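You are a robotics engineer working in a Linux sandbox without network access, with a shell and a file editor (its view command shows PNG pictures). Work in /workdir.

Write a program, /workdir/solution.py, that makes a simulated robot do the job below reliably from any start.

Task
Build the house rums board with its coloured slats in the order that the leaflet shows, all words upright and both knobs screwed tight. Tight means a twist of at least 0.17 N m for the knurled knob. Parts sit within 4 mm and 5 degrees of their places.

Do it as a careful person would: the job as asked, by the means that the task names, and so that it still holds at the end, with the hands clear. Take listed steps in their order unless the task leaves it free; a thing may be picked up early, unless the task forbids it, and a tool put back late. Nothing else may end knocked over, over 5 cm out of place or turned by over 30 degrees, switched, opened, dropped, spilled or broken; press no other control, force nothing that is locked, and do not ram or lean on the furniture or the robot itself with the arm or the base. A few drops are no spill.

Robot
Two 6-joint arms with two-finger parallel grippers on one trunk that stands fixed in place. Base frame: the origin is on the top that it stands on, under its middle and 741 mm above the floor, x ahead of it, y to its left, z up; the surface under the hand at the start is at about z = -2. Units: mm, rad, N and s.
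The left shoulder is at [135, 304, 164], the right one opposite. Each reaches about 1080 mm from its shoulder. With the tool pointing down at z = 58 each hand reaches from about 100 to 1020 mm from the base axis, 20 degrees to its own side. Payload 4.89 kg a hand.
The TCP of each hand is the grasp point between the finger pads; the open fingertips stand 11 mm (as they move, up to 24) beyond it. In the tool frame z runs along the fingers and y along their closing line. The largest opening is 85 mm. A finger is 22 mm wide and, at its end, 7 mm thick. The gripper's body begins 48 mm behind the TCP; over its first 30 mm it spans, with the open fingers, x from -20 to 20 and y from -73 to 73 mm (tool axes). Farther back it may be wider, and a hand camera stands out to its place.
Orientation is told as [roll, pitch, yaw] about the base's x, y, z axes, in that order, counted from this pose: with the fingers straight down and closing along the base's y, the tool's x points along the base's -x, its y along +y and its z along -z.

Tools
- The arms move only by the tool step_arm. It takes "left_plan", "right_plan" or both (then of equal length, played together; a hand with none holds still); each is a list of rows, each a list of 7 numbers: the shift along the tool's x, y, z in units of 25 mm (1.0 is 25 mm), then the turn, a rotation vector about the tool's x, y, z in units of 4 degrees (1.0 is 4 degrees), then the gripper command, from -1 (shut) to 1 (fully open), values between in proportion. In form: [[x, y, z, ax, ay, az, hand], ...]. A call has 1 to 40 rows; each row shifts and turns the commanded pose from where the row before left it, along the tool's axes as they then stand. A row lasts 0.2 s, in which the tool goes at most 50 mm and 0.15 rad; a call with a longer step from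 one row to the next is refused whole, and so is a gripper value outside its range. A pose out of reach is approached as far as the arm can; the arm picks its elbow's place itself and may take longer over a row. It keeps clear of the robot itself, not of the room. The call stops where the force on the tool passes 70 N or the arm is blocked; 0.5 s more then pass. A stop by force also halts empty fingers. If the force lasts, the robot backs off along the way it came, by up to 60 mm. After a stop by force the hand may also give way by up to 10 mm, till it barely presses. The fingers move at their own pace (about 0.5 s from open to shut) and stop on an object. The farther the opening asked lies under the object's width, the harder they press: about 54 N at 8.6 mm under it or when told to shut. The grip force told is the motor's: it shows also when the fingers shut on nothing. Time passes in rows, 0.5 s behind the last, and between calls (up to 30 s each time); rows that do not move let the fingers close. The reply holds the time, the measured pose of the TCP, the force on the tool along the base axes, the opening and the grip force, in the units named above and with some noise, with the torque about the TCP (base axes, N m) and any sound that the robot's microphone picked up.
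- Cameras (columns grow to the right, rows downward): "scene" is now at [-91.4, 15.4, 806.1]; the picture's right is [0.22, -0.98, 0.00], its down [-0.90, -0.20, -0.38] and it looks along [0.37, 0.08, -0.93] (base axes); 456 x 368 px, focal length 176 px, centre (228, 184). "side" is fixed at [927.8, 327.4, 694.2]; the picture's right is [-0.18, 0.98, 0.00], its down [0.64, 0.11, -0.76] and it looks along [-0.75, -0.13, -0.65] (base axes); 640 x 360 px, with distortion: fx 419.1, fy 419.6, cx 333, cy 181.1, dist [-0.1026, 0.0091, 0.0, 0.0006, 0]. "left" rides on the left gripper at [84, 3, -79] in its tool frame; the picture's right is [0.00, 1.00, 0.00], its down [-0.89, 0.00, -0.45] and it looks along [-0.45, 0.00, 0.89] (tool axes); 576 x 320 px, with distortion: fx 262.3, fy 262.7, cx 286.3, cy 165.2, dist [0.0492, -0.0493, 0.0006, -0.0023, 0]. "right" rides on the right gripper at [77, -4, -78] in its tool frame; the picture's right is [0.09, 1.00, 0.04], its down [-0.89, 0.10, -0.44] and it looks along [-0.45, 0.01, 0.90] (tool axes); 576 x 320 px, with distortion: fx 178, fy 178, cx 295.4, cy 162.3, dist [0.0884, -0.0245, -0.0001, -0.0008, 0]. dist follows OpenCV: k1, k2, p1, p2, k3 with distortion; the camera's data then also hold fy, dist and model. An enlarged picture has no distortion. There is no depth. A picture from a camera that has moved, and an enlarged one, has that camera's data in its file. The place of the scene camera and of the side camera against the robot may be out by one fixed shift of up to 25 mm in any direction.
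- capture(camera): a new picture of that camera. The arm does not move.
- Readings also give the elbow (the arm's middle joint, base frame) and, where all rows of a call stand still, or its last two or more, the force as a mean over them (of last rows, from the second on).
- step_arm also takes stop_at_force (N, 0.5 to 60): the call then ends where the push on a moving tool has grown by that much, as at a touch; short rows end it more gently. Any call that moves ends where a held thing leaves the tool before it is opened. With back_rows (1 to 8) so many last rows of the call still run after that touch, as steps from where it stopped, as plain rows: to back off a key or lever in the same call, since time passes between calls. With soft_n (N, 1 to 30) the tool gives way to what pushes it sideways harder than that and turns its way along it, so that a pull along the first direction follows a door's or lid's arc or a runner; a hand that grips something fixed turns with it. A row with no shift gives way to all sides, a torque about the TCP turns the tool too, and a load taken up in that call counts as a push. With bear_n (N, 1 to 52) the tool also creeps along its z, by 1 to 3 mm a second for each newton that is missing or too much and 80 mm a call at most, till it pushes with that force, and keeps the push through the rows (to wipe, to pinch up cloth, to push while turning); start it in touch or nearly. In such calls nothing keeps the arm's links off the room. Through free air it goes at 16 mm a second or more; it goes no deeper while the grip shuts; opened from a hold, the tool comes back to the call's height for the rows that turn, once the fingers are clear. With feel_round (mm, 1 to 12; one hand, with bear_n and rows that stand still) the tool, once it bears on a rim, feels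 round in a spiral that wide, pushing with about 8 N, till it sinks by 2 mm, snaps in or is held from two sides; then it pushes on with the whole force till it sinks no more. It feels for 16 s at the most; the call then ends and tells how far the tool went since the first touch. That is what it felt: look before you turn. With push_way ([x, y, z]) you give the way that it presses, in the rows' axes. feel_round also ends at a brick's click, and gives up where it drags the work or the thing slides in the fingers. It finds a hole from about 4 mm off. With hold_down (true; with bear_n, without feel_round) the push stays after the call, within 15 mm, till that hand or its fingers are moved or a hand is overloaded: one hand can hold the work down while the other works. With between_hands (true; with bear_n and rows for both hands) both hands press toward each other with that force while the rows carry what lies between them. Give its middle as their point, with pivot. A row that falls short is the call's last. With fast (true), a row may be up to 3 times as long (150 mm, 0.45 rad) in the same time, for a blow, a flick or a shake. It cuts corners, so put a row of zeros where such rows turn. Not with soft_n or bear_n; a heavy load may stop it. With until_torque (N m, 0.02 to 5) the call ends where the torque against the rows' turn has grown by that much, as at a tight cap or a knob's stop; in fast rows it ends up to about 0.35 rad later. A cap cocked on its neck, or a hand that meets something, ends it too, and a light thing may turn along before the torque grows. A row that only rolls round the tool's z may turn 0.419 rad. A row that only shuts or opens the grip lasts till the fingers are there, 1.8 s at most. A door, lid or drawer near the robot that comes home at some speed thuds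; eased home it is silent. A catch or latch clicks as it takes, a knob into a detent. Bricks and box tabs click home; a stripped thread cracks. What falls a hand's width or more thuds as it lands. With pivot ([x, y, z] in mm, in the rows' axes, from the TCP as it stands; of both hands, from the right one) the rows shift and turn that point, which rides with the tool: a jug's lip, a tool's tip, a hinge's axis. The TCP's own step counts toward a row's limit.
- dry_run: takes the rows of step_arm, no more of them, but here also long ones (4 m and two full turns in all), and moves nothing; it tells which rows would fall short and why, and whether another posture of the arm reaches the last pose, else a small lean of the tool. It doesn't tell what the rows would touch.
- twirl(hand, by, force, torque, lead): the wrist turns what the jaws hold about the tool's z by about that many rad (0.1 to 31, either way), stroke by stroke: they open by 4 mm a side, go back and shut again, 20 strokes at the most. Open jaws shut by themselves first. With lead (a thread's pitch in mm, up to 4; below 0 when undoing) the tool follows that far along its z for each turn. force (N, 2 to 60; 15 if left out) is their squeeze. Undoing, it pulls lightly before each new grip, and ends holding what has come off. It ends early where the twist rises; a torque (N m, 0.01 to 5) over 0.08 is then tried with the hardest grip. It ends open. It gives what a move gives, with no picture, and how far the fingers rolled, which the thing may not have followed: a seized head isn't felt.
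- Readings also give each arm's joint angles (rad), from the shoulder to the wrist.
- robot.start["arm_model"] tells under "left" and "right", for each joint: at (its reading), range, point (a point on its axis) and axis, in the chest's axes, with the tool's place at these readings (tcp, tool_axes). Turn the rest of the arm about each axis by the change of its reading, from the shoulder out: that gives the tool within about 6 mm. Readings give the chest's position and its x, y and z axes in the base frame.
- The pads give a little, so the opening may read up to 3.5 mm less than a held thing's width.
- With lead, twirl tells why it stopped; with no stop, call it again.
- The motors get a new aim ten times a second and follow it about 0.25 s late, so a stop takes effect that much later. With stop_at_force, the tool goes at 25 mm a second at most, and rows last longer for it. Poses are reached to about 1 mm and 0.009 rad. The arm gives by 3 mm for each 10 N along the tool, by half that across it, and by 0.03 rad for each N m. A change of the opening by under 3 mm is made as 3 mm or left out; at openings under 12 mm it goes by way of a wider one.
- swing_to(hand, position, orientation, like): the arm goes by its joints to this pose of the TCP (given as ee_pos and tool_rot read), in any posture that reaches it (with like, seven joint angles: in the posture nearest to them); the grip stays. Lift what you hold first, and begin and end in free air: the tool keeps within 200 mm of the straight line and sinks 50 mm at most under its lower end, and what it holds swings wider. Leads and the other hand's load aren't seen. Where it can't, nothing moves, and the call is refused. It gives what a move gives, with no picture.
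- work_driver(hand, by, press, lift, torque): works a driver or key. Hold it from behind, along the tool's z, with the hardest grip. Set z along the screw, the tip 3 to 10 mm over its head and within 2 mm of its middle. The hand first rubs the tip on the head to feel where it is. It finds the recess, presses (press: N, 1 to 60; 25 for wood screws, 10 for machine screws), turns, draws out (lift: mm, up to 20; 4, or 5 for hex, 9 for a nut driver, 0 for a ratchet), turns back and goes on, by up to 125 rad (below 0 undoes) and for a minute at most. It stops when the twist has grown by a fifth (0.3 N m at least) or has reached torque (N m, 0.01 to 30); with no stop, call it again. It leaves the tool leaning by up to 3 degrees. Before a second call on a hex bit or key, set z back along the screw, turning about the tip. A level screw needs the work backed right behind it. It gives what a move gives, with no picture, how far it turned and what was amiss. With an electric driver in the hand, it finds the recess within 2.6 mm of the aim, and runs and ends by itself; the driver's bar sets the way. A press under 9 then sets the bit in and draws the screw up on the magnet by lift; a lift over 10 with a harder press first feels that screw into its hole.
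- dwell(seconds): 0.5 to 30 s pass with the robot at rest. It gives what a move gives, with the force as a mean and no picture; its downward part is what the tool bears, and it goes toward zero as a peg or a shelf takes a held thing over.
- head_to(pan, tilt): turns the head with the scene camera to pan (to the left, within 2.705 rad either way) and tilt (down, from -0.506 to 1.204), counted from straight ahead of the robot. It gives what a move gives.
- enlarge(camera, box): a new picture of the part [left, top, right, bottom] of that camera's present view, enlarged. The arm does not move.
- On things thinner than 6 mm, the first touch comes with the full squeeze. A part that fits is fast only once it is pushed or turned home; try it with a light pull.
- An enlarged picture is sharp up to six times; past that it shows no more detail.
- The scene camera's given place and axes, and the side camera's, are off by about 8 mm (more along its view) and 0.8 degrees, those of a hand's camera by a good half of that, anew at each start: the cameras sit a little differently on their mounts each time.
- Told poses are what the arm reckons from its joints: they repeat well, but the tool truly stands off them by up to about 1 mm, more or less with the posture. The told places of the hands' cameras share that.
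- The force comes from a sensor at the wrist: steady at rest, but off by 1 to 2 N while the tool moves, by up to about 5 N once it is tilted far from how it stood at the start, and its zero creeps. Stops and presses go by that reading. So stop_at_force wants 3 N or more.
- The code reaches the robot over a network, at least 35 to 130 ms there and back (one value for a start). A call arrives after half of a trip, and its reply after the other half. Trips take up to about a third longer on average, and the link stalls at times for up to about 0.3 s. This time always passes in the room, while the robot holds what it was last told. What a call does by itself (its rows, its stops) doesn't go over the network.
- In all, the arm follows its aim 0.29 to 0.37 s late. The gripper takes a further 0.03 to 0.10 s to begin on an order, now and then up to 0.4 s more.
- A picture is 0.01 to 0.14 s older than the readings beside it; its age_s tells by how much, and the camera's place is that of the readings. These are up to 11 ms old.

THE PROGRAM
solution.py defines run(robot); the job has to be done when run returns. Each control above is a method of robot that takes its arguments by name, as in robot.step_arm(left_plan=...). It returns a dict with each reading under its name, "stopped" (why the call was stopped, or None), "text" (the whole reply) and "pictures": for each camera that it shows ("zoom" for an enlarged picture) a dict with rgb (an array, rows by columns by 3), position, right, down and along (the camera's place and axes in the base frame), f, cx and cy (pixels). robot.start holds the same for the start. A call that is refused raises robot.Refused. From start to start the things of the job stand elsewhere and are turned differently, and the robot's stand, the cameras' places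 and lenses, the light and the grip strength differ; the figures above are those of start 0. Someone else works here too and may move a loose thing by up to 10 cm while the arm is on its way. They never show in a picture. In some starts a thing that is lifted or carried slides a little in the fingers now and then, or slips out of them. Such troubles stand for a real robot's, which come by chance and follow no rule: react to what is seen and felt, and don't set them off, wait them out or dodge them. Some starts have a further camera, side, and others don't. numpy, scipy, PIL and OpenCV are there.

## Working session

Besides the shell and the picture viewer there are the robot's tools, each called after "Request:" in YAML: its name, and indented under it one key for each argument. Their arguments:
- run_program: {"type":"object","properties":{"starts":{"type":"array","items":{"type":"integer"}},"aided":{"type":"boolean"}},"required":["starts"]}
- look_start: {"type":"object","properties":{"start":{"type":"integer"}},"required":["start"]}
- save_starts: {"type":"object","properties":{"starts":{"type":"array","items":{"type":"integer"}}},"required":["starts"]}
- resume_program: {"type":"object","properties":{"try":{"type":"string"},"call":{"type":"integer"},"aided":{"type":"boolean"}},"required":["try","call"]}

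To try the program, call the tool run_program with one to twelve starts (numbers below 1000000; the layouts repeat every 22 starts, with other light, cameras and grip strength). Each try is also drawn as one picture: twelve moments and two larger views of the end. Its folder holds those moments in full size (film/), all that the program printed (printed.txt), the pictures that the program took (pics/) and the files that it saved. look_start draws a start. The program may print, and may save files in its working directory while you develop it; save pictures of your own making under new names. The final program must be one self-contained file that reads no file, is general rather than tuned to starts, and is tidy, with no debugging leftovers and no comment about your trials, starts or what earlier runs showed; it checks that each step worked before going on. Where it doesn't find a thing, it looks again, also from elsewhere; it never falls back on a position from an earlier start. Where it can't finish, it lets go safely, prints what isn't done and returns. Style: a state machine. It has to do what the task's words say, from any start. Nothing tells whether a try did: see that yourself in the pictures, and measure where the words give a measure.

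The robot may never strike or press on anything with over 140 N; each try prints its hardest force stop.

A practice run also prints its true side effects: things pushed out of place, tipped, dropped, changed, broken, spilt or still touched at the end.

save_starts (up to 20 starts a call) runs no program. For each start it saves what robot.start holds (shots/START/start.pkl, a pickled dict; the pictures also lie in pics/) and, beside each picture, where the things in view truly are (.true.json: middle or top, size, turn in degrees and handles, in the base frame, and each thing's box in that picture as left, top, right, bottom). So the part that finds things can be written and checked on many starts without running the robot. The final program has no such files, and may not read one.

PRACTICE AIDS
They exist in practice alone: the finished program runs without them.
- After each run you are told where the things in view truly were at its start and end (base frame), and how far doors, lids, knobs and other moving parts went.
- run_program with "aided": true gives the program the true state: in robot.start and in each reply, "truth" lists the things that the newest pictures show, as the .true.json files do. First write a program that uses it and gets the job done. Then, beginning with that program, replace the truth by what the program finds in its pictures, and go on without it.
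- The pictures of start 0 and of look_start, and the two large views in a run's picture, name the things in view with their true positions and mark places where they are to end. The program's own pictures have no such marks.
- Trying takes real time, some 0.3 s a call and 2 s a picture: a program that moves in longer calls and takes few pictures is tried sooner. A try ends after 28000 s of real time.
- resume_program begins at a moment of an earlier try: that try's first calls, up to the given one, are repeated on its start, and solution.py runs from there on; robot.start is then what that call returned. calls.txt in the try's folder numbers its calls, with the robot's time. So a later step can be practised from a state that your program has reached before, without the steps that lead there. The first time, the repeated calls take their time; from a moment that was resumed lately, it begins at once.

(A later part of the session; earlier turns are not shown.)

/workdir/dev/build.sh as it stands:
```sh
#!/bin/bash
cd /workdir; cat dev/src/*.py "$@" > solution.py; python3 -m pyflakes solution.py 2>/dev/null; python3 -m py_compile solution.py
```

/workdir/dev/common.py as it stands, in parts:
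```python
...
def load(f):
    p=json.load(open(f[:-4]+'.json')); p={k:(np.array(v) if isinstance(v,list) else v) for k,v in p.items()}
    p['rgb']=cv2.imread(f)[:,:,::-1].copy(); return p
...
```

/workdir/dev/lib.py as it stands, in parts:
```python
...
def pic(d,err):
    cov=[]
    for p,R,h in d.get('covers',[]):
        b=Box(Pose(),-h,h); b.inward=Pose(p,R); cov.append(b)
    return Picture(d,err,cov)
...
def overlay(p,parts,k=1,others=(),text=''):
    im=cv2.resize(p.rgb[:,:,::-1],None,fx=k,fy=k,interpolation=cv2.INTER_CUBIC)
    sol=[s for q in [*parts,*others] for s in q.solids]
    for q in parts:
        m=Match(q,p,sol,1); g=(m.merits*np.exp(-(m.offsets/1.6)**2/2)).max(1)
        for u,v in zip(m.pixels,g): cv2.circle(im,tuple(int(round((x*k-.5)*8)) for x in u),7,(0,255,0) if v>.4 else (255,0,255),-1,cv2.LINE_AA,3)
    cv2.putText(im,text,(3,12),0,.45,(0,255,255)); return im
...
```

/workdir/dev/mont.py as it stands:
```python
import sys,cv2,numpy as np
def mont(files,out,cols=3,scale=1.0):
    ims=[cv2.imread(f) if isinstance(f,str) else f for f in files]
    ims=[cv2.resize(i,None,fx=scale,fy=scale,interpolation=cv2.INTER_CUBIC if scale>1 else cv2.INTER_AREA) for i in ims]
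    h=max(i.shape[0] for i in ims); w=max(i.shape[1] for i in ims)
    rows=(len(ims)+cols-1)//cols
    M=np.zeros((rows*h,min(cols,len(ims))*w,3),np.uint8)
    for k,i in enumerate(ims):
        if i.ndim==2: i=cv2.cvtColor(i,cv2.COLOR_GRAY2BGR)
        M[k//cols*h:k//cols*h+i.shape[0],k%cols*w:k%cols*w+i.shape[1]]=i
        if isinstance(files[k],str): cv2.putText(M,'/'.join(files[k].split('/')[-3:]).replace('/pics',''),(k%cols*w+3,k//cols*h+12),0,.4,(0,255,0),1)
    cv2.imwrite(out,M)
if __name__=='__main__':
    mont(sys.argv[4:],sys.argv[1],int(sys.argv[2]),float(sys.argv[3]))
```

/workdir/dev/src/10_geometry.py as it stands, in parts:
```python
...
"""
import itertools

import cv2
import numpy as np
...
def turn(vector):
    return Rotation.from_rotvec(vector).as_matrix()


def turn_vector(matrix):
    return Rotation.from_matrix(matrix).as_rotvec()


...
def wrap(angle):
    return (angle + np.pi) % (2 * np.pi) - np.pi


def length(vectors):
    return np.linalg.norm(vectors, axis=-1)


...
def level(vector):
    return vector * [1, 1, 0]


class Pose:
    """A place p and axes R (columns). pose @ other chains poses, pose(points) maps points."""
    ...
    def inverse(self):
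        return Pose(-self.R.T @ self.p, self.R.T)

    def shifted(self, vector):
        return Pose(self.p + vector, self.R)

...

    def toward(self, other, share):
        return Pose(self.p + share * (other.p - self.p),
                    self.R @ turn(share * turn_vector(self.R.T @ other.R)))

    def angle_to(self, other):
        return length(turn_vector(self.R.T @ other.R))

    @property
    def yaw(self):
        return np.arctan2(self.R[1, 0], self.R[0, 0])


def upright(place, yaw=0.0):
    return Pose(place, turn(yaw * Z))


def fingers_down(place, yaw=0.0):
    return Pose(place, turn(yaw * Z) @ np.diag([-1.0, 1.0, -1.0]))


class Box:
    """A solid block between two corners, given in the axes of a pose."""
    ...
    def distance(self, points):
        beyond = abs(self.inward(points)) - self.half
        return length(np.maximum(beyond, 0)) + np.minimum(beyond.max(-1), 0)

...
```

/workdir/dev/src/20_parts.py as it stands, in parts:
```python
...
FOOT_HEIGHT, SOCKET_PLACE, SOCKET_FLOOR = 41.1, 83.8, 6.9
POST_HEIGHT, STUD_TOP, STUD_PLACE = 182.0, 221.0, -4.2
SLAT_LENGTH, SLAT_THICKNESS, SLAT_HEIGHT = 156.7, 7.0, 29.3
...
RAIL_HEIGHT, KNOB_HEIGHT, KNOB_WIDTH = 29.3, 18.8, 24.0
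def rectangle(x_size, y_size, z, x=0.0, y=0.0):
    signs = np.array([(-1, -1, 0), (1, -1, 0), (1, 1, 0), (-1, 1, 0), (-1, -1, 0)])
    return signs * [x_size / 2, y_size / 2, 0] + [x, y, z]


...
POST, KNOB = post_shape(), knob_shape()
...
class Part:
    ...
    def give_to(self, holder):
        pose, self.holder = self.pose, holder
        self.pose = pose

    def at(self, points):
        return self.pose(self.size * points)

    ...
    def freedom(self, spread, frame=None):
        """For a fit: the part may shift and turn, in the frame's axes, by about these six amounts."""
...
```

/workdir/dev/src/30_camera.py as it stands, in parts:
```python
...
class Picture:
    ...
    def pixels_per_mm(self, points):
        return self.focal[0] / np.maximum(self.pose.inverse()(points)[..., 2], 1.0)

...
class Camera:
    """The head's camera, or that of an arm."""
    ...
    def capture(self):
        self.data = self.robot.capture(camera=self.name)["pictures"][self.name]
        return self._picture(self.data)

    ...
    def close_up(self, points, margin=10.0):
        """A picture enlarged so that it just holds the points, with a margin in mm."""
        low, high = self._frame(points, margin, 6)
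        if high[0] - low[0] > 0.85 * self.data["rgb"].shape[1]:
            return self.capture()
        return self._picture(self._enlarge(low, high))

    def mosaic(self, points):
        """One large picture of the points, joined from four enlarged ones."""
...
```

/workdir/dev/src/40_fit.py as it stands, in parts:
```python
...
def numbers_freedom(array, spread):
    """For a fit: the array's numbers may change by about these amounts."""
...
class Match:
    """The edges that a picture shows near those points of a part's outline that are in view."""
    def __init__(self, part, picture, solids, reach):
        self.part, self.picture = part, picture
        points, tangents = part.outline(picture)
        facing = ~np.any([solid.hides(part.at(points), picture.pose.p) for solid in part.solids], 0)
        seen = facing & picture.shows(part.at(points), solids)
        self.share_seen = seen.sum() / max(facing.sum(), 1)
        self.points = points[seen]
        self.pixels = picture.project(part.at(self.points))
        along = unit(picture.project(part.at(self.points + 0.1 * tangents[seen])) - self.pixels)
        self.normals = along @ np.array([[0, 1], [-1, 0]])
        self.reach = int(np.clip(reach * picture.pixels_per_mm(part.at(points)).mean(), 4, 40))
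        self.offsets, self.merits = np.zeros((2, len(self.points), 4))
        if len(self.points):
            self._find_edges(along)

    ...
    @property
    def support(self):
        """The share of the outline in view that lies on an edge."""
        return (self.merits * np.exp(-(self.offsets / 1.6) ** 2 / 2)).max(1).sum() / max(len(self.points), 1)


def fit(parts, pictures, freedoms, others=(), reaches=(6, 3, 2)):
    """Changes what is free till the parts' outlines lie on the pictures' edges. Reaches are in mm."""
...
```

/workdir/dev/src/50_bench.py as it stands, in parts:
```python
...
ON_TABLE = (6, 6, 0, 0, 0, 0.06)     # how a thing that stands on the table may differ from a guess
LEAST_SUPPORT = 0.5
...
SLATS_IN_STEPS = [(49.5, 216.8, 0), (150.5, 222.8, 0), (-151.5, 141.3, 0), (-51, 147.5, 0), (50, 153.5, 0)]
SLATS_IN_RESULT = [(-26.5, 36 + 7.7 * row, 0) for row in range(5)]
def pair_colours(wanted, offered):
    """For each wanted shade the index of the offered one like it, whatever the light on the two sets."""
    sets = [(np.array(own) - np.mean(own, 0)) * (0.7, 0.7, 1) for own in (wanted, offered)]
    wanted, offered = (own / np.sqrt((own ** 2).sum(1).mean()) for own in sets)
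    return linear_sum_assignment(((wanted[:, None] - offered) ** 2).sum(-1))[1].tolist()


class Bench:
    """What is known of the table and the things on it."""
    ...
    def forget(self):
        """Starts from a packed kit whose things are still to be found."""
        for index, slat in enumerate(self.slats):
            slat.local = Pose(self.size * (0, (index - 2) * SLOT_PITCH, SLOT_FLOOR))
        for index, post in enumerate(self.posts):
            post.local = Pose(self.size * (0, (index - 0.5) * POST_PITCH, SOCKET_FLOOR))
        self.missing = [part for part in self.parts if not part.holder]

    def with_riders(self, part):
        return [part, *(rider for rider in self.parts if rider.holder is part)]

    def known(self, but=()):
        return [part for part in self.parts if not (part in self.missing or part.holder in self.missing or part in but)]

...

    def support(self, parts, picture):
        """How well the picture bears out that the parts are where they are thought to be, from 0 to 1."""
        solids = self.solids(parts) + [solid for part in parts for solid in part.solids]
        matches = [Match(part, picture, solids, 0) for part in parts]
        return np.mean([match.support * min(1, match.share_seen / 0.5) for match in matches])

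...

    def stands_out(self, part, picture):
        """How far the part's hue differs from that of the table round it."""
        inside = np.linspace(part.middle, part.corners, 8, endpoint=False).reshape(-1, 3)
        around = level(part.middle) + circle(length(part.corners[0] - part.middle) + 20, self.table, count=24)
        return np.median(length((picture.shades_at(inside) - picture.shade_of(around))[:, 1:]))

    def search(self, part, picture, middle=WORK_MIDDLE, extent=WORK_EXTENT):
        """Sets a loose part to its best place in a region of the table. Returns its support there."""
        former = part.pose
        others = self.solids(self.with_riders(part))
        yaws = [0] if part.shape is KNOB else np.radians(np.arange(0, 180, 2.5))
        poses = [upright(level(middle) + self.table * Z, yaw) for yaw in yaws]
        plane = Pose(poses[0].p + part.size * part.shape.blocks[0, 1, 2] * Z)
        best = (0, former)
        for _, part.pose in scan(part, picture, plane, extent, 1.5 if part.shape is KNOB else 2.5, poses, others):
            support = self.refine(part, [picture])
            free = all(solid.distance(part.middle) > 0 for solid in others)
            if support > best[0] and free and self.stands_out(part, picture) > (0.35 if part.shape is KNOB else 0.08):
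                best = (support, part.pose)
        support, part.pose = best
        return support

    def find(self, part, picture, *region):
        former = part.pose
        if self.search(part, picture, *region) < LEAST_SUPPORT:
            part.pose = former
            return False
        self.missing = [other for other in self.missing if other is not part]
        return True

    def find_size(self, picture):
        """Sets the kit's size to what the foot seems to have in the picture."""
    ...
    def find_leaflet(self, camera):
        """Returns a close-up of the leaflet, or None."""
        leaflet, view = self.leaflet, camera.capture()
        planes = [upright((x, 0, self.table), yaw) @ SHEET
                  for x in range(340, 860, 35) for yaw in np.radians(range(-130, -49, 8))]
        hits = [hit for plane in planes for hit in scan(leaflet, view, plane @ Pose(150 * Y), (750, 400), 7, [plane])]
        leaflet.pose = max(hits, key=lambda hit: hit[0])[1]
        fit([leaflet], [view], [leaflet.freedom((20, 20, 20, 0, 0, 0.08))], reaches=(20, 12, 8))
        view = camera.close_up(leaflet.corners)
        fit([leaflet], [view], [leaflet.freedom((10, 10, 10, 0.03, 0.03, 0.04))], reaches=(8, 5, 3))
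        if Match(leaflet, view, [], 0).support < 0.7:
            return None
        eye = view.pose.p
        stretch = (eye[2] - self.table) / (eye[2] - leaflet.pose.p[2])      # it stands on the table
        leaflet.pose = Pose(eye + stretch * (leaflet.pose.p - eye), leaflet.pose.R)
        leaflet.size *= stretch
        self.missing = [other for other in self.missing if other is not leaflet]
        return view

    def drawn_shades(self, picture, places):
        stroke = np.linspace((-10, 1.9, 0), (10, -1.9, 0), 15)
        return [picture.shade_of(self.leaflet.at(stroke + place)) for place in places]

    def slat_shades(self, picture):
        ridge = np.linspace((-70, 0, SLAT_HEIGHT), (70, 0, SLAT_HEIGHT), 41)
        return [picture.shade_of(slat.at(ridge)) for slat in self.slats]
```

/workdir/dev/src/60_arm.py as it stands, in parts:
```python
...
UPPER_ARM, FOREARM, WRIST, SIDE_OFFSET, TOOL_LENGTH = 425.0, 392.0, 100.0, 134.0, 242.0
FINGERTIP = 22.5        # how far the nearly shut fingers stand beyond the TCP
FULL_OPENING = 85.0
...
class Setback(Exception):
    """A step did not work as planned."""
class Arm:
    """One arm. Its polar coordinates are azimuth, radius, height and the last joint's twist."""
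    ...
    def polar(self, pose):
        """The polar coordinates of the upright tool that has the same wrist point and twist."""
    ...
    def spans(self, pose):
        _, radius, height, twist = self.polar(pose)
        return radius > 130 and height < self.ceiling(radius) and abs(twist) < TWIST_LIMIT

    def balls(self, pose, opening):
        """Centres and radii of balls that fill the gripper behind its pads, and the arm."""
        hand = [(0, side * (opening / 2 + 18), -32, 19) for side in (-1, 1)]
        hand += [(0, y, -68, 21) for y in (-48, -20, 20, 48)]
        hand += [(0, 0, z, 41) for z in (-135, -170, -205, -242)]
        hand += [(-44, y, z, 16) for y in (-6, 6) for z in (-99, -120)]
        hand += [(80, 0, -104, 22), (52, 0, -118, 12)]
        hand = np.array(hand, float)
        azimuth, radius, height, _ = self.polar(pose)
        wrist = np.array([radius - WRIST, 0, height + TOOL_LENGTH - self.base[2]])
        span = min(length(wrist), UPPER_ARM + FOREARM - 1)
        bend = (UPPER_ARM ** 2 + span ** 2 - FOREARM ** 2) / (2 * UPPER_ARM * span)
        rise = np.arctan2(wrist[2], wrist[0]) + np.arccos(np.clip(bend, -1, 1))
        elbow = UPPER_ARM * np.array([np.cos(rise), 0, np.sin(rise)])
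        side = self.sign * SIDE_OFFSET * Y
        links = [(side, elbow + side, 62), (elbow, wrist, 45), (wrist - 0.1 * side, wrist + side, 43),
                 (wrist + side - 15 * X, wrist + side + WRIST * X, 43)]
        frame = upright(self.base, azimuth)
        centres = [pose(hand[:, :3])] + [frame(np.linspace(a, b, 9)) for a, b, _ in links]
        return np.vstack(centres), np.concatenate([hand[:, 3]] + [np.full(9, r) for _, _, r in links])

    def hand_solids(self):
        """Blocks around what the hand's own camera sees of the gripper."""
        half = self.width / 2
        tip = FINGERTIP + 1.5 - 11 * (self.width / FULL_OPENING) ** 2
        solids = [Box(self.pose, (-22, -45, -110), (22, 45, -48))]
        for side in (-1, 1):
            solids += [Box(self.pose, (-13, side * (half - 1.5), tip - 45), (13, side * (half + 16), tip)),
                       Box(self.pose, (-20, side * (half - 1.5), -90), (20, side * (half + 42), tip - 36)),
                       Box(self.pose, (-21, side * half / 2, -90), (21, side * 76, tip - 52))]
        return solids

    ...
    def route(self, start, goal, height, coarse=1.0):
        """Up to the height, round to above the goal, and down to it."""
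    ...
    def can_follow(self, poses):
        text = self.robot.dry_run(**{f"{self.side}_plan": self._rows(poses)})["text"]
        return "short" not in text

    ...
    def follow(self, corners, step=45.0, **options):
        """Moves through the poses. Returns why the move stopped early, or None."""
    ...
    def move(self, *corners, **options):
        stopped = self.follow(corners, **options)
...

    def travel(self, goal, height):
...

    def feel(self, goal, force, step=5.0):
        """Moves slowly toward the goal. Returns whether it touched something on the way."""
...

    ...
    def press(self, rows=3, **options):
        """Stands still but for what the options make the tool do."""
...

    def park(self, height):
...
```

```bash
cd /workdir/dev && python3 - <<'E'
f='src/50_bench.py'; s=open(f).read()
s=s.replace("np.linspace(part.middle, part.corners, 8, endpoint=False).reshape(-1, 3)","np.linspace(part.middle, part.corners, 11)[:8].reshape(-1, 3)").replace("(0.35 if part","(0.25 if part")
a=s.index("    def support("); b=s.index("    def stands_out")
s=s[:a]+'''    def support(self, parts, picture, share=0.15):
        """How well the picture bears out the parts' places, from 0 to 1. It must show that share of them."""
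        solids = self.solids(parts) + [solid for part in parts for solid in part.solids]
        matches = [Match(part, picture, solids, 0) for part in parts]
        hits, seen, facing = np.sum([(match.hits, len(match.points), match.facing) for match in matches], 0)
        return hits / max(seen, share * facing, 1)

    def refine(self, part, pictures, spread=ON_TABLE, reaches=(6, 3, 2), frame=None, also=()):
        """Fits a part with all that rides on it. Returns the support of the first picture."""
        group = self.with_riders(part)
        fit(group, pictures, [part.freedom(spread, frame), *also], self.known(), reaches)
        return self.support(group, pictures[0])

'''+s[b:]
s=s.replace("""            support = self.refine(part, [picture])
            free""","""            self.refine(part, [picture], reaches=(6, 5, 3, 2))
            support = self.support(self.with_riders(part), picture, 0.45)
            free""")
s=s.replace('''    def support(self''','''    @property
    def skyline(self):
        """The height above which nothing stands in the way."""
        return max(part.corners[:, 2].max() for part in self.known() if not isinstance(part.holder, Arm)) + 15

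    def gaps(self, centres, radii, but=()):
        """How far each of the balls is from the nearest thing."""
        return np.min([part.hull.distance(centres) for part in self.known(but)], 0) - radii

    def support(self''',1)
open(f,'w').write(s)
f='src/40_fit.py'; s=open(f).read()
s=s.replace("self.share_seen = seen.sum() / max(facing.sum(), 1)\n        self.points = points[seen]","self.facing, self.points = facing.sum(), points[seen]")
s=s.replace('''    def support(self):
        """The share of the outline in view that lies on an edge."""
        return (self.merits * np.exp(-(self.offsets / 1.6) ** 2 / 2)).max(1).sum() / max(len(self.points), 1)
''','''    def hits(self):
        """How many of the points lie on an edge."""
        return (self.merits * np.exp(-(self.offsets / self.tolerance) ** 2 / 2)).max(1).sum()
''').replace("""        self.reach = int(np.clip(reach * picture.pixels_per_mm(part.at(points)).mean(), 4, 40))
""","""        scale = np.median(picture.pixels_per_mm(part.at(points)))
        self.tolerance = np.clip(0.5 * scale, 1.5, 4)
        self.reach = int(np.clip(reach * scale, 2.7 * self.tolerance, 40))
""")
open(f,'w').write(s)
f='src/50_bench.py'; s=open(f).read()
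s=s.replace("Match(leaflet, view, [], 0).support < 0.7","self.support([leaflet], view, 0.5) < 0.7"); open(f,'w').write(s)
open('lib.py','a').write("Match.support=property(lambda m:m.hits/max(1,len(m.points)))\n")
f='src/20_parts.py'; s=open(f).read()
s=s.replace('''    @property
    def corners(self):
        return self.at(np.array(list(itertools.product(*zip(self.shape.low, self.shape.high)))))
''','''    @property
    def hull(self):
        return Box(self.pose, self.size * self.shape.low, self.size * self.shape.high)

    @property
    def corners(self):
        return self.hull.corners
''')
open(f,'w').write(s)
f='src/10_geometry.py'; s=open(f).read()
s=s.replace("import itertools\n","import itertools\nfrom collections import namedtuple\n"); open(f,'w').write(s)
f='src/60_arm.py'; s=open(f).read()
s=s.replace("FINGERTIP = 22.5        # how far the nearly shut","FINGERTIP = 23.7        # how far the shut").replace("tip = FINGERTIP + 1.5 -","tip = FINGERTIP + 0.5 -")
s=s.replace('''fill the gripper behind its pads, and the arm."""
        hand = [(0, side * (opening / 2 + 18), -32, 19) for side in (-1, 1)]
''','''fill the gripper and the arm."""
        finger = [(-5, 4, 14, 6), (5, 4, 14, 6), (0, 7, -5, 12), (0, 18, -32, 19)]
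        hand = [(x, side * (opening / 2 + y), z, r) for x, y, z, r in finger for side in (-1, 1)]
''')
open(f,'w').write(s)
E
cat > src/70_steps.py <<'E'
# ------------------------------------------------------------------------ the steps of the build

Grip = namedtuple("Grip", "tool opening width cost")    # tool: the TCP's pose in the part's axes
Plan = namedtuple("Plan", "arm grip spin")              # spin: how the part is turned on its seat
HALF_TURNS = (0, np.pi)
BETWEEN_POSTS = 82.0    # how far under the posts' shoulders the TCP can go


class Step:
    """One part's way to its seat. The seat is given in the foot's axes, for a kit of size 1."""
    spins = HALF_TURNS
    release = 0.0           # height over the seat at which the part is let go

    def __init__(self, bench, part, name, place, entry):
        self.bench, self.part, self.name = bench, part, name
        self.size = bench.size[0]
        self.place = self.size * np.array(place)
        self.entry = self.size * entry      # height over the seat at which the part meets the board

    def seat(self, spin=0.0):
        return self.bench.foot.pose @ upright(self.place, spin)


class PostStep(Step):
    def __init__(self, bench, part, name, side):
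        super().__init__(bench, part, name, (side * SOCKET_PLACE, 0, SOCKET_FLOOR), FOOT_HEIGHT - SOCKET_FLOOR)
        self.spins = (np.pi if side > 0 else 0,)

    def grips(self):
        place = (self.size * POST_HEIGHT - 4) * Z
        return [Grip(fingers_down(place, quarter * np.pi / 2), 45, 22.3 * self.size, 0) for quarter in range(4)]

    def joint(self):
        return self.part.at(rectangle(40, 40, -5))


class SlatStep(Step):
    def __init__(self, bench, part, name, row):
        height = FOOT_HEIGHT + row * SLAT_HEIGHT
        super().__init__(bench, part, name, (0, 0, height), SOCKET_FLOOR + POST_HEIGHT - height)
        self.grip_height = self.size * SLAT_HEIGHT + 5
        self.release = max(0.0, self.entry - BETWEEN_POSTS - self.grip_height)

    def grips(self):
        """Off the middle, so that the gripper with its camera fits between the posts."""
        tool = fingers_down((19.5, 0, self.grip_height))
        return [Grip(upright(0 * Z, spin) @ tool, 24, self.size * SLAT_THICKNESS, 0) for spin in HALF_TURNS]

    def joint(self):
        return self.part.at(rectangle(200, 30, 0))


class RailStep(Step):
    def __init__(self, bench, part, name):
        super().__init__(bench, part, name, (0, 0, SOCKET_FLOOR + POST_HEIGHT), STUD_TOP - POST_HEIGHT)

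    def grips(self):
        tool = fingers_down((0, 0, 27))
        return [Grip(upright(0 * Z, spin) @ tool, 45, 25.4 * self.size, 0) for spin in HALF_TURNS]

    def joint(self):
        return self.part.corners


class KnobStep(Step):
    spins = np.radians(range(0, 360, 30))

    def __init__(self, bench, part, name, side):
        place = (side * (SOCKET_PLACE - STUD_PLACE), 0, SOCKET_FLOOR + POST_HEIGHT + RAIL_HEIGHT)
        super().__init__(bench, part, name, place, STUD_TOP - POST_HEIGHT - RAIL_HEIGHT)

    def grips(self):
        return [Grip(fingers_down(24.5 * Z, spin), 42, self.size * KNOB_WIDTH, 0) for spin in self.spins]

    def joint(self):
        return np.vstack([self.part.corners, self.part.at(rectangle(30, 30, -22))])


E
cat > src/80_job.py <<'E'
# ------------------------------------------------------------------------------------- the job

IN_HAND = (3, 0.3, 3, 0.004, 0.06, 0.004)   # how a held part may have slid, in the tool's axes
HOVER = 75.0


class Job:
    """The state machine. Each state is a method that returns the next one."""

    def __init__(self, robot):
        self.robot = robot
        self.arms = [Arm(robot, "right"), Arm(robot, "left")]
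        self.head = Camera(robot, "scene")
        self.bench = Bench()
        self.uncalibrated = list(self.arms)
        self.steps = []
        self.plan = None

    def run(self):
        state = self.survey
        while state:
            state = state()

    @property
    def step(self):
        return self.steps[0]

    # Finding out how things stand.

    def survey(self):
        bench = self.bench
        for arm in self.arms:
            arm.park(420)
        self.robot.head_to(pan=0.0, tilt=1.15)
        view = self.head.mosaic(np.array([[-60, -330, 0], [-60, 330, 0], [150, 600, 0], [150, -500, 0], [650, 600, 0], [550, -400, 230.]]))
        bench.forget()
        if not self.uncalibrated:
            self.align_head(view)
        page = bench.find_leaflet(self.head)
        if self.uncalibrated:
            bench.find_size(view)
        for part in list(bench.missing):
            bench.find(part, view)
        return self.calibrate if self.uncalibrated else self.read

    def align_head(self, view):
        foot = self.bench.foot
        true = foot.pose
        self.bench.search(foot, view, true.p, (190, 190))
        self.head.error[:3] += view.told.R.T @ (true.p - foot.pose.p)
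        foot.pose = true
        fit([foot], [view], [numbers_freedom(self.head.error, (10, 10, 20, 0.008, 0.008, 0.01))], reaches=(10, 6, 3))

    def cruise(self, arm, load=None):
        """The TCP's height for travelling."""
        lowest = min(load.corners[:, 2]) if load else np.inf
        return self.bench.skyline + max(FINGERTIP, arm.pose.p[2] - lowest)

    def calibrate(self):
        bench, arm = self.bench, self.uncalibrated[0]
        foot = bench.foot
        if arm is self.arms[0]:
            spots = np.array(list(itertools.product(range(200, 460, 25), range(-200, 150, 25), [40.0])))
            spot = spots[np.argmax(np.minimum(bench.gaps(spots, 0), bench.gaps(spots + 130 * Z, 60)))]
            pose = fingers_down(spot, arm.polar(fingers_down(spot))[0])
            arm.opening = 0
            arm.travel(pose.shifted(30 * Z), self.cruise(arm))
            arm.feel(pose.shifted(-40 * Z), 4, 2.5)
            bench.table = arm.pose.p[2] - FINGERTIP
            arm.move(pose.shifted(30 * Z))
        arm.opening = FULL_OPENING
        middle = level(foot.pose.p) + bench.table * Z
        azimuth = arm.polar(fingers_down(middle))[0]
        views, places = [], []
        for twist, height in ((-2.36, 300), (-2.36, 170), (-0.79, 170), (0.79, 170), (2.36, 170), (0.79, 300)):
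            arm.travel(fingers_down(middle + height * Z, azimuth + twist), 0 if views else self.cruise(arm))
            views.append(arm.camera.close_up(foot.corners, 25 if views else 50))
            if not bench.find(foot, views[-1], foot.pose.p, (190, 190)):
                raise Setback("the foot is not where it was")
            places.append(foot.pose.p)
        foot.pose = Pose(np.mean(places, 0), foot.pose.R)
        arm.camera.error[:3] += np.mean([view.told.R.T @ (foot.pose.p - place) for view, place in zip(views, places)], 0)
        bench.refine(foot, views, reaches=(12, 8, 4, 2, 1.5), also=[
            numbers_freedom(bench.size, [0.04]), numbers_freedom(arm.camera.error, (6, 6, 6, 0.01, 0.01, 0.01))])
        if min(bench.support([foot], view) for view in views) < 0.6:
            raise Setback("the views of the foot don't agree")
        arm.park(self.cruise(arm))
        self.uncalibrated.pop(0)
        return self.calibrate if self.uncalibrated else self.survey

    def read(self):
        bench = self.bench
        page = bench.find_leaflet(self.head)
        view = self.head.close_up(bench.slat_block.corners, 25)
        bench.refine(bench.slat_block, [view])
        offered = bench.slat_shades(view)
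        order, again = (pair_colours(bench.drawn_shades(page, places), offered) for places in (SLATS_IN_STEPS, SLATS_IN_RESULT))
        if order != again:
            raise Setback("the leaflet's pictures don't agree")
        self.steps = [PostStep(bench, post, f"post {index + 1}", 2 * index - 1) for index, post in enumerate(bench.posts)]
        self.steps += [SlatStep(bench, bench.slats[index], f"slat {row + 1}", row) for row, index in enumerate(order)]
        self.steps += [RailStep(bench, bench.rail, "rail")]
        self.steps += [KnobStep(bench, knob, f"knob {index + 1}", 2 * index - 1) for index, knob in enumerate(bench.knobs)]
        return self.choose

    # Fetching a part.

    def strain(self, arm, pose, opening, but):
        """How awkward a pose is for the arm; infinite where it can't be taken."""
        if not arm.spans(pose.shifted(HOVER * Z)):
            return np.inf
        gaps = self.bench.gaps(*arm.balls(pose, opening), but)
        _, radius, _, twist = arm.polar(pose)
        return np.inf if gaps.min() < 1 else (np.maximum(1 - gaps / 25, 0) ** 2).sum() + ((radius - 480) / 300) ** 2 + (twist / 3) ** 4

    def make_way(self, arm):
        for other in self.arms:
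            if other is not arm:
                other.park(self.cruise(other))

    def reaches(self, arm, pose):
        self.make_way(arm)
        return arm.can_follow(arm.route(arm.aim, pose, self.cruise(arm), 3))

    def choose(self):
        step, part = self.step, self.step.part
        options = []
        for arm, grip in itertools.product(self.arms, step.grips()):
            pick = part.pose @ grip.tool
            strain = self.strain(arm, pick, grip.opening, [part])
            if np.isfinite(strain):
                places = [(step.seat(spin).shifted(step.release * Z) @ grip.tool, spin) for spin in step.spins]
                costs = [self.strain(arm, place, grip.opening, [part, *self.bench.with_riders(self.bench.foot)]) for place, _ in places]
                place, spin = places[np.argmin(costs)]
                options.append((grip.cost + strain + min(costs), Plan(arm, grip, spin), pick, place))
        for cost, self.plan, pick, place in sorted(options, key=lambda option: option[0]):
            if np.isfinite(cost) and self.reaches(self.plan.arm, pick) and self.reaches(self.plan.arm, place):
                return self.approach
        raise Setback(f"no arm reaches the {part.name}")

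    def sight(self, arm, part):
        """Fits a part that waits to be taken to a picture from the hand. Returns whether it is there."""
        bench = self.bench
        view = arm.camera.close_up(part.corners, 25)
        base = part.holder or part
        if bench.refine(base, [view], reaches=(10, 6, 3)) < 0.6 and not part.holder:
            if not bench.find(base, arm.camera.capture(), base.pose.p, (240, 240)):
                return False
            view = arm.camera.close_up(part.corners, 25)
        start, tries = part.pose, []
        for spin in HALF_TURNS if part.shape is POST else (0,):
            part.pose = start @ upright(0 * Z, spin)
            tries.append((bench.refine(part, [view], reaches=(3, 2, 1)), part.pose))
        support, part.pose = max(tries, key=lambda pair: pair[0])
        return support > LEAST_SUPPORT

    def approach(self):
        arm, grip, _ = self.plan
        part = self.step.part
        arm.opening = grip.opening
        expected = part.pose
        arm.travel((part.pose @ grip.tool).shifted(HOVER * Z), self.cruise(arm))
        if not self.sight(arm, part):
            raise Setback(f"the {part.name} is not where it was")
        return self.choose if length(part.pose.p - expected.p) > 12 or part.pose.angle_to(expected) > 0.2 else self.grasp

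    def grasp(self):
        arm, grip, _ = self.plan
        part = self.step.part
        if arm.feel(part.pose @ grip.tool, 6):
            raise Setback(f"the fingers met something on the way to the {part.name}")
        if self.bench.refine(part, [arm.camera.close_up(part.corners)], (1, 1, 0, 0, 0, 0.01), (2, 1)) < 0.4:
            raise Setback(f"the {part.name} is not between the fingers")
        if abs(arm.grip(0) - grip.width) > 3.5:
            raise Setback(f"the fingers missed the {part.name}")
        offset = arm.pose.inverse()(part.pose(grip.tool.p))
        part.holder, part.local = arm, grip.tool.inverse().shifted(offset * [1, 0, 1])
        arm.move(arm.aim.shifted(36 * Z), step=6)
        return self.carry

    # Putting it in.

    def tool_for(self, height):
        """The tool's pose that holds the part at a height over its seat."""
        return self.step.seat(self.plan.spin).shifted(height * Z) @ self.step.part.local.inverse()

    def carry(self):
        arm, step = self.plan.arm, self.step
        clear = self.bench.table + step.size * (SOCKET_FLOOR + STUD_TOP) + 20 - step.seat().p[2]
        arm.travel(self.tool_for(clear), self.cruise(arm, step.part))
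        self.look_at_joint()
        return self.insert

    def look_at_joint(self):
        arm, step, bench = self.plan.arm, self.step, self.bench
        views = [arm.camera.capture(), arm.camera.close_up(step.joint())]
        if bench.refine(bench.foot, views, reaches=(4, 2, 1)) < 0.45:
            raise Setback("the foot is not where it was")
        bench.refine(step.part, views, IN_HAND, (5, 3, 1.5, 1), arm.pose)

    def height(self):
        """Of the part over its seat."""
        return self.step.part.pose.p[2] - self.step.seat().p[2]

    def insert(self):
        arm, step = self.plan.arm, self.step
        if arm.feel(self.tool_for(step.entry + 7), 5):
            raise Setback(f"the {step.part.name} met something on its way down")
        self.look_at_joint()
        arm.move(self.tool_for(step.entry + 4))
        goal = step.release or -3
        touched = arm.feel(self.tool_for(goal), 4)
        if touched and self.height() > step.entry - 2 and step.part.shape in (POST, KNOB):
            arm.press(bear_n=10, feel_round=3)
            arm.feel(arm.aim.shifted((goal - self.height()) * Z), 4)
        if step.part.shape is KNOB:
            return self.screw
        if self.height() > step.release + 2.5:
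            raise Setback(f"the {step.part.name} does not go in")
        return self.release

    def screw(self):
        arm = self.plan.arm
        for _ in range(5):
            arm.reply = self.robot.twirl(hand=arm.side, by=20, lead=1.0)
            if arm.reply["stopped"]:
                break
        arm.aim = arm.pose
        arm.grip(0)
        arm.press(bear_n=20)
        arm.follow([arm.aim @ Pose(R=turn(angle * Z)) for angle in np.arange(0.03, 1.2, 0.03)], bear_n=20, until_torque=0.3)
        arm.aim = arm.pose
        return self.release

    def release(self):
        arm, grip, spin = self.plan
        step = self.step
        arm.grip(grip.opening)
        step.part.give_to(self.bench.foot)
        step.part.pose = step.seat(spin)
        top = self.bench.table + step.size * (SOCKET_FLOOR + STUD_TOP)
        arm.move(arm.aim.shifted((top + 70 - arm.aim.p[2]) * Z), step=15)
        return self.check

    def check(self):
        arm, step = self.plan.arm, self.step
        view = arm.camera.close_up(step.part.corners, 20)
        self.bench.refine(self.bench.foot, [view])
        self.steps.pop(0)
        return self.choose if self.steps else self.finish

    def finish(self):
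        for arm in self.arms:
            arm.park(self.cruise(arm))


def run(robot):
    Job(robot).run()
E
cat > h_debug.py <<'E'


# ===== debug harness =====
import pickle, time, traceback
np.set_printoptions(precision=1, suppress=True, linewidth=220)
class Spy:
    def __init__(s, r): s.r = r; s.start = r.start; s.Refused = r.Refused; s.T = []; s.n = 0; s.t = 0; s.log = open('log.txt', 'w')
    def __getattr__(s, name):
        f = getattr(s.r, name)
        def call(**k):
            s.n += 1; r = f(**k); s.t = r.get('time', s.t)
            if name in ('capture', 'enlarge'): s.T = r.get('truth') or []
            side = k.get('hand') or ('left' if 'left_plan' in k else 'right')
            if name in ('step_arm', 'twirl', 'dwell', 'swing_to') or name == 'dry_run' and 'short' in r['text']:
                extra = [l[:170] for l in r['text'].split('\n') if not l.startswith(('left_', 'right_', 'time', 'chest', 'head'))][:3]
                L('   #%d %s %s' % (s.n, name, side[0]), {a: b for a, b in k.items() if 'plan' not in a and a != 'hand'} or '', *([r[side + '_' + x] for x in ('ee_pos', 'tool_rot', 'force', 'moment', 'width')] if side + '_width' in r else []), *extra)
            return r
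        return call
def L(*a): print(*a, file=SPY.log, flush=True)
NAMES = dict(post='grooved', slat=' slat', knob='knob', rail='rail', foot='foot')
def miss(part):
    ts = [t for t in SPY.T if NAMES.get(part.name, part.name) in t['name']]
    if not ts: return ''
    t = min(ts, key=lambda t: length(part.middle - t['centre']))
    return 'ERR %s yaw %.1f tilt est %.1f true %s %s' % (part.pose.R.T @ (part.middle - t['centre']), np.degrees(wrap(2 * (part.pose.yaw - np.radians(t['yaw']))) / 2), np.degrees(np.arccos(np.clip(part.pose.R[2, 2], -1, 1))), t['tilt'], t['name'][:4])
SHOTS = []
def shot(self, data, _f=Camera._picture):
    p = _f(self, data)
    if JOB.__dict__.get('bench'):
        B = JOB.bench
        SHOTS.append(dict(n=SPY.n, cam=self.name, state=STATE[0], png=cv2.imencode('.png', p.rgb)[1], position=p.told.p, right=p.told.R[:, 0], down=p.told.R[:, 1], along=p.told.R[:, 2], f=p.focal[0], fy=p.focal[1], cx=p.centre[0], cy=p.centre[1], dist=p.distortion,
            covers=[(b.inward.p, b.inward.R, b.half) for b in p.covers], error=self.error.copy(), truth=SPY.T, size=B.size[0], table=B.table, tools=[(a.pose.p, a.pose.R, a.width) for a in JOB.arms],
            parts=[(q.pose.p, q.pose.R, q.size[0], q in B.missing, getattr(q.holder, 'name', None) or getattr(q.holder, 'side', None)) for q in B.parts]))
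    return p
Camera._picture = shot
DEPTH = [0]
def wrap_fit(name):
    f = getattr(Bench, name)
    def g(self, part, *a, **k):
        before = part.pose; DEPTH[0] += 1
        try: r = f(self, part, *a, **k)
        finally: DEPTH[0] -= 1
        if not DEPTH[0]:
            d = before.inverse() @ part.pose
            L('  ', name, part.name, '%.2f' % r, 'moved', d.p, np.degrees(turn_vector(d.R)), miss(part))
        return r
    setattr(Bench, name, g)
for _n in ('refine', 'search'): wrap_fit(_n)
STATE = ['']
def wrap_state(name):
    f = getattr(Job, name)
    def g(self):
        STATE[0] = name + (' ' + self.step.name if self.steps else ''); L('==', STATE[0], 'call', SPY.n, 't %.0f' % SPY.t)
        try: return f(self)
        except Exception as e:
            L('!!', repr(e)); print('!!', SPY.n, STATE[0], e); raise
    setattr(Job, name, g)
for _n in STATES if 'STATES' in dir() else 'survey feel_table calibrate read choose locate look_around approach grasp carry insert screw tighten release check inspect finish recover give_up hand_over'.split():
    if hasattr(Job, _n): wrap_state(_n)
def run(robot):
    global SPY, JOB
    SPY = Spy(robot); t0 = time.time(); JOB = Job.__new__(Job)
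    try:
        JOB.__init__(SPY); JOB.run()
    except Setback: pass
    except Exception: print(traceback.format_exc()[-900:]); L(traceback.format_exc())
    finally:
        print('calls', SPY.n, 't %.0f real %.0f cpu %.0f' % (SPY.t, time.time() - t0, time.process_time()))
        pickle.dump(SHOTS, open('shots.pkl', 'wb'))
E
bash build.sh dev/h_debug.py
```

```text
(no output)
```

Request:
run_program:
  starts: [2]
  aided: true

```text
start 2: the program ran to its end; ended at 75 s after 33 calls; force stops 0; side effects: none; picture: runs/015_start2/film.png
truly, at the start (base frame, mm): board foot middle [364.0, 14.0, 13.0], turned -79.0 degrees; grooved post middle [399.0, -293.0, 111.0], turned 104.0 degrees; grooved post middle [468.0, -276.0, 111.0], turned 102.0 degrees; mint slat middle [374.0, 248.0, 14.0], turned 84.0 degrees; hibiscus slat middle [246.0, 261.0, 14.0], turned 84.0 degrees; coconut slat middle [289.0, 257.0, 14.0], turned 84.0 degrees; banana slat middle [332.0, 253.0, 14.0], turned -96.0 degrees; coffee slat middle [203.0, 265.0, 14.0], turned -96.0 degrees; title rail middle [170.0, -246.0, 7.0], turned -89.0 degrees; knurled knob middle [529.0, 48.0, 2.0], turned -67.0 degrees; knurled knob middle [539.0, -55.0, 2.0], turned 23.0 degrees; leaflet middle [704.0, 57.0, 115.0], turned -91.0 degrees; post block middle [433.0, -285.0, 10.0], turned -76.0 degrees; slat block middle [289.0, 257.0, 0.0], turned -96.0 degrees
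truly, at the end (base frame, mm): board foot middle [364.0, 14.0, 13.0], turned -79.0 degrees; grooved post middle [399.0, -293.0, 111.0], turned 104.0 degrees; grooved post middle [468.0, -276.0, 111.0], turned 102.0 degrees; mint slat middle [374.0, 248.0, 14.0], turned 84.0 degrees; hibiscus slat middle [246.0, 261.0, 14.0], turned 84.0 degrees; coconut slat middle [289.0, 257.0, 14.0], turned 84.0 degrees; banana slat middle [332.0, 253.0, 14.0], turned -96.0 degrees; coffee slat middle [203.0, 265.0, 14.0], turned -96.0 degrees; title rail middle [170.0, -246.0, 7.0], turned -89.0 degrees; knurled knob middle [529.0, 48.0, 2.0], turned -67.0 degrees; knurled knob middle [539.0, -55.0, 2.0], turned 23.0 degrees; slat block middle [289.0, 257.0, 0.0], turned -96.0 degrees; post block middle [433.0, -285.0, 10.0], turned -76.0 degrees; leaflet middle [704.0, 57.0, 115.0], turned -91.0 degrees
!! 33 calibrate the foot is not where it was
calls 33 t 75 real 74 cpu 15
```

```bash
cd /workdir/dev && cat >> lib.py <<'E'
def shots(run): return pickle.load(open(f'/workdir/runs/{run}/shots.pkl','rb'))
def scene(d):
    P=pic(dict(d,rgb=cv2.imdecode(d['png'],1)),d['error'].copy()); B=Bench(); B.size[:]=d['size']; B.table=d['table']
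    for q,(p,R,sz,mis,h) in zip(B.parts,d['parts']):
        q.holder=None; q.pose=Pose(p,R); q.size[:]=sz
        if mis: B.missing.append(q)
    for q,(p,R,sz,mis,h) in zip(B.parts,d['parts']):
        q.give_to(next((o for o in B.parts if o.name==h),None)); q.held=h if h in('left','right') else None
    return P,B
E
cat > sh.py <<'E'
from lib import *
# sh.py cols scale run:n[,n..][r]   (r = raw)
ims=[]
for a in sys.argv[3:]:
    run,ns=a.split(':'); S=shots(run)
    for n in ns.split(','):
        raw=n.endswith('r'); d=[d for d in S if d['n']<=int(n.rstrip('r'))][-1]; P,B=scene(d)
        ims.append(overlay(P,[] if raw else B.known(),float(sys.argv[2]),text=f"{run} #{d['n']} {d['state']}"))
mont(ims,'/workdir/dev/m.png',int(sys.argv[1]),1)
E
cut -c1-200 ../runs/015_start2/log.txt | tail -12; python3 sh.py 3 1 015_start2:29,31,33
```

```text
   #25 step_arm r  [374.1, 0.9, 163.0] [-0.004, 0.002, 3.035] [0.3, 0.0, -0.3] [-0.01, 0.04, 0.01] 85.1 right joints allow a turn about the tool's z of: [5.411, -0.698]
   search foot 0.69 moved [-5.   0.2  0. ] [ 0.   0.  -0.1] ERR [-1.7  1.7  1. ] yaw -0.3 tilt est 0.0 true 0 boar
   #27 step_arm r  [373.7, 0.3, 292.9] [0.005, -0.001, 1.463] [0.6, 0.1, -0.1] [-0.02, 0.08, -0.04] 85.1 right joints allow a turn about the tool's z of: [3.84, -2.269]
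   search foot 0.86 moved [ 4.8  1.1 -0. ] [0.  0.  0.1] ERR [3.1 2.8 1. ] yaw -0.3 tilt est 0.0 true 0 boar
   refine foot 0.93 moved [-0.1  0.  -0. ] [0.  0.  0.1] ERR [ 0.2 -1.   0.9] yaw -0.2 tilt est 0.0 true 0 boar
   #29 step_arm r  [-128.5, -282.1, 659.7] [0.0, 0.003, 1.9] [0.7, -0.1, 0.1] [0.01, 0.11, -0.02] 85.1 right joints allow a turn about the tool's z of: [2.967, -2.967]
== calibrate call 29 t 67
   #30 step_arm l  [365.8, 14.7, 292.9] [-0.004, 0.0, -3.016] [0.7, -0.3, 0.6] [0.03, 0.12, 0.01] 85.1 left joints allow a turn about the tool's z of: [0.698, -5.411]
   search foot 0.61 moved [-6.6  3.9  0. ] [0.  0.  0.2] ERR [-6.4  2.9  0.9] yaw 0.0 tilt est 0.0 true 0 boar
   #32 step_arm l  [364.0, 14.6, 162.8] [-0.004, 0.0, -3.016] [0.5, -0.1, 0.7] [0.01, 0.08, 0.02] 85.1 left joints allow a turn about the tool's z of: [0.698, -5.411]
   search foot 0.46 moved [-1.1  0.8  0. ] [0.  0.  0.3] ERR [-7.5  3.7  0.9] yaw 0.3 tilt est 0.0 true 0 boar
!! Setback('the foot is not where it was')
```

View /workdir/dev/m.png

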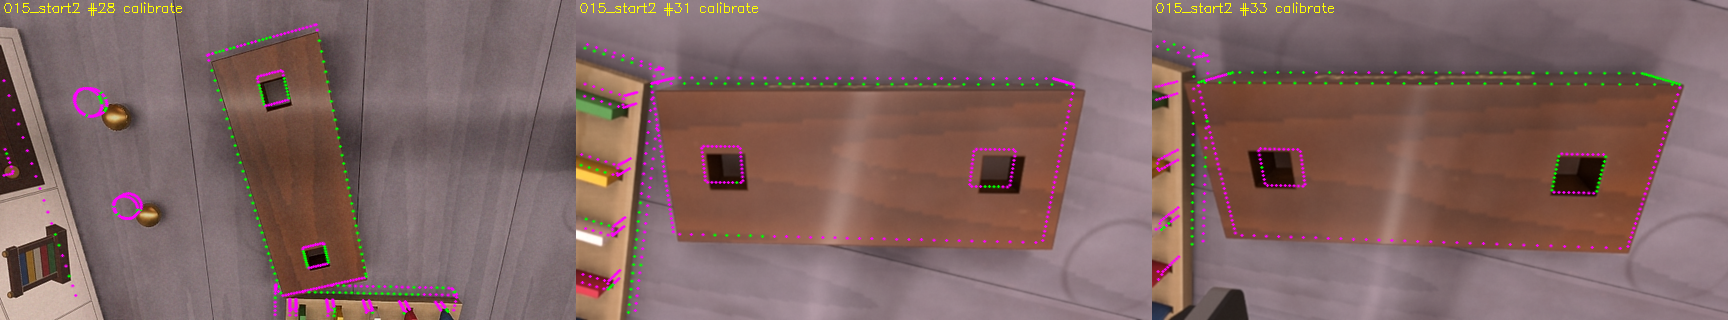

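```bash
cd /workdir/dev && python3 - <<'E'
f='src/80_job.py'; s=open(f).read()
s=s.replace('''            if not bench.find(foot, views[-1], foot.pose.p, (190, 190)):
''','''            bench.search(foot, views[-1], foot.pose.p, (190, 190))
            if bench.refine(foot, views[-1:], (6, 6, 15, 0, 0, 0.03), (10, 6, 3)) < 0.6:
''').replace("foot.pose = Pose(np.mean(places, 0), foot.pose.R)","foot.pose = Pose(level(np.mean(places, 0)) + bench.table * Z, foot.pose.R)")
open(f,'w').write(s)
E
bash build.sh dev/h_debug.py
```

```text
(no output)
```

Request:
run_program:
  starts: [2]
  aided: true

```text
start 2: the program ran to its end; ended at 156 s after 72 calls; force stops 0; side effects: board post is still touched; picture: runs/016_start2/film.png
truly, at the start (base frame, mm): board foot middle [364.0, 14.0, 13.0], turned -79.0 degrees; grooved post middle [399.0, -293.0, 111.0], turned 104.0 degrees; grooved post middle [468.0, -276.0, 111.0], turned 102.0 degrees; mint slat middle [374.0, 248.0, 14.0], turned 84.0 degrees; hibiscus slat middle [246.0, 261.0, 14.0], turned 84.0 degrees; coconut slat middle [289.0, 257.0, 14.0], turned 84.0 degrees; banana slat middle [332.0, 253.0, 14.0], turned -96.0 degrees; coffee slat middle [203.0, 265.0, 14.0], turned -96.0 degrees; title rail middle [170.0, -246.0, 7.0], turned -89.0 degrees; knurled knob middle [529.0, 48.0, 2.0], turned -67.0 degrees; knurled knob middle [539.0, -55.0, 2.0], turned 23.0 degrees; leaflet middle [704.0, 57.0, 115.0], turned -91.0 degrees; post block middle [433.0, -285.0, 10.0], turned -76.0 degrees; slat block middle [289.0, 257.0, 0.0], turned -96.0 degrees
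truly, at the end (base frame, mm): board foot middle [364.0, 14.0, 13.0], turned -79.0 degrees; grooved post middle [399.0, -293.0, 111.0], turned 103.0 degrees; grooved post middle [381.0, -67.0, 144.0], turned 100.0 degrees; mint slat middle [374.0, 248.0, 14.0], turned 84.0 degrees; hibiscus slat middle [246.0, 261.0, 14.0], turned 84.0 degrees; coconut slat middle [289.0, 257.0, 14.0], turned 84.0 degrees; banana slat middle [332.0, 253.0, 14.0], turned -96.0 degrees; coffee slat middle [203.0, 265.0, 14.0], turned -96.0 degrees; title rail middle [170.0, -246.0, 7.0], turned -89.0 degrees; knurled knob middle [529.0, 48.0, 2.0], turned -67.0 degrees; knurled knob middle [539.0, -55.0, 2.0], turned 23.0 degrees; post block middle [433.0, -285.0, 10.0], turned -77.0 degrees; leaflet middle [704.0, 57.0, 115.0], turned -91.0 degrees; slat block middle [289.0, 257.0, 0.0], turned -96.0 degrees
!! 72 insert post 1 the post does not go in
calls 72 t 156 real 166 cpu 27
```

```bash
cd /workdir/dev && sed -i "s/('left_', 'right_', 'time', 'chest', 'head')/('left_', 'right_', 'time', 'chest', 'head', 'left joints', 'right joints')/" h_debug.py && sed 's/ [a-z]* joints allow[^]]*\]//' ../runs/016_start2/log.txt | cut -c1-260 | sed -n '/== read/,$p'; python3 sh.py 3 1 016_start2:60,65,67,68
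```

```text
== read call 50 t 97
   refine slat block 0.73 moved [ 0.4 -0.1  0. ] [ 0.  0. -0.] 
== choose post 1 call 53 t 97
== approach post 1 call 55 t 97
   #56 step_arm r  [468.4, -279.9, 252.2] [0.0, 0.005, 0.225] [0.6, 0.0, 0.4] [0.0, 0.09, -0.01] 45.2
   refine post block 0.81 moved [ 0.7 -0.9  0. ] [0.  0.  0.1] ERR [ 0.1 -1.7  0.9] yaw -0.8 tilt est 0.0 true 0 post
   refine post 0.87 moved [-0.1 -0.3 -0. ] [ 0.  0. -1.] ERR [-0.7 -1.2 -0.7] yaw 0.3 tilt est 0.0 true 0 groo
   refine post 0.56 moved [0.2 0.2 0. ] [ 0.   0.  -1.8] ERR [ 0.8  1.1 -0.7] yaw -0.6 tilt est 0.0 true 0 groo
== grasp post 1 call 57 t 114
   #58 step_arm r {'stop_at_force': 6} [469.2, -278.1, 177.4] [0.0, 0.005, 0.218] [0.2, 0.1, 0.1] [0.0, 0.04, 0.01] 45.2
   refine post 0.85 moved [-0.2 -0.3  0. ] [0. 0. 0.] ERR [-0.8 -1.5 -0.7] yaw 0.3 tilt est 0.0 true 0 groo
   #60 step_arm r  [469.1, -278.0, 177.6] [0.0, 0.0, 0.218] [0.4, -0.2, 0.4] [0.07, 0.08, 0.0] 23.6
   #61 step_arm r  [468.9, -277.7, 213.2] [0.0, 0.0, 0.218] [0.6, -0.1, -0.9] [0.03, 0.09, -0.02] 23.6
== carry post 1 call 61 t 122
   #62 step_arm r  [379.5, -68.4, 417.2] [0.0, -0.004, 0.192] [0.4, 0.3, -0.6] [-0.05, 0.05, -0.01] 23.6
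   refine foot 0.84 moved [ 0.6 -2.1  0. ] [ 0.   0.  -0.6] ERR [ 0.  -2.2  0.9] yaw -0.5 tilt est 0.0 true 0 boar
   refine post 0.87 moved [0.3 1.4 2.4] [-0.2 -0.3  0. ] ERR [0.3 0.  2.3] yaw 0.0 tilt est 0.5 true 0 groo
== insert post 1 call 64 t 125
   #65 step_arm r {'stop_at_force': 5} [383.2, -68.4, 220.9] [-0.005, 0.005, 0.186] [0.4, 0.0, -0.5] [-0.02, 0.08, 0.0] 23.6
   #66 step_arm r {'stop_at_force': 5} [383.2, -67.7, 215.9] [-0.005, 0.007, 0.187] [0.5, -0.3, -0.5] [0.02, 0.08, -0.01] 23.6
   refine foot 0.78 moved [0.  0.3 0. ] [ 0.   0.  -0.1] ERR [ 0.1 -1.9  0.9] yaw -0.5 tilt est 0.0 true 0 boar
   refine post 0.85 moved [ 0.   2.1 -1.9] [ 1.4 -0.   0. ] ERR [ 0.4 -0.6  0.1] yaw -0.2 tilt est 1.6 true 1 groo
   #69 step_arm r  [380.6, -67.9, 215.3] [-0.011, -0.021, 0.176] [0.8, 0.1, -0.3] [0.0, 0.12, -0.02] 23.6
   #70 step_arm r {'stop_at_force': 4} [380.2, -68.1, 210.4] [-0.011, -0.021, 0.178] [0.6, -0.5, 0.9] [0.09, 0.06, 0.03] 23.6 stopped in row 3 (right hand): the force on the tool changed by as much as was asked; the commanded pose now lies on the row's line, a
   #71 step_arm r {'bear_n': 10, 'feel_round': 3} [380.4, -66.0, 210.7] [-0.014, -0.019, 0.164] [-0.5, -2.7, 9.3] [-0.2, 0.15, 0.0] 23.6 the right tool went since the first touch: [0.0, 2.1, 0.0]
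   #72 step_arm r {'stop_at_force': 4} [380.4, -66.0, 210.7] [-0.014, -0.021, 0.173] [0.5, -0.4, 0.7] [0.09, 0.01, 0.0] 23.6 stopped in row 2 (right hand): the force on the tool changed by as much as was asked; the commanded pose now lies on the row's line, as
!! Setback('the post does not go in')
```

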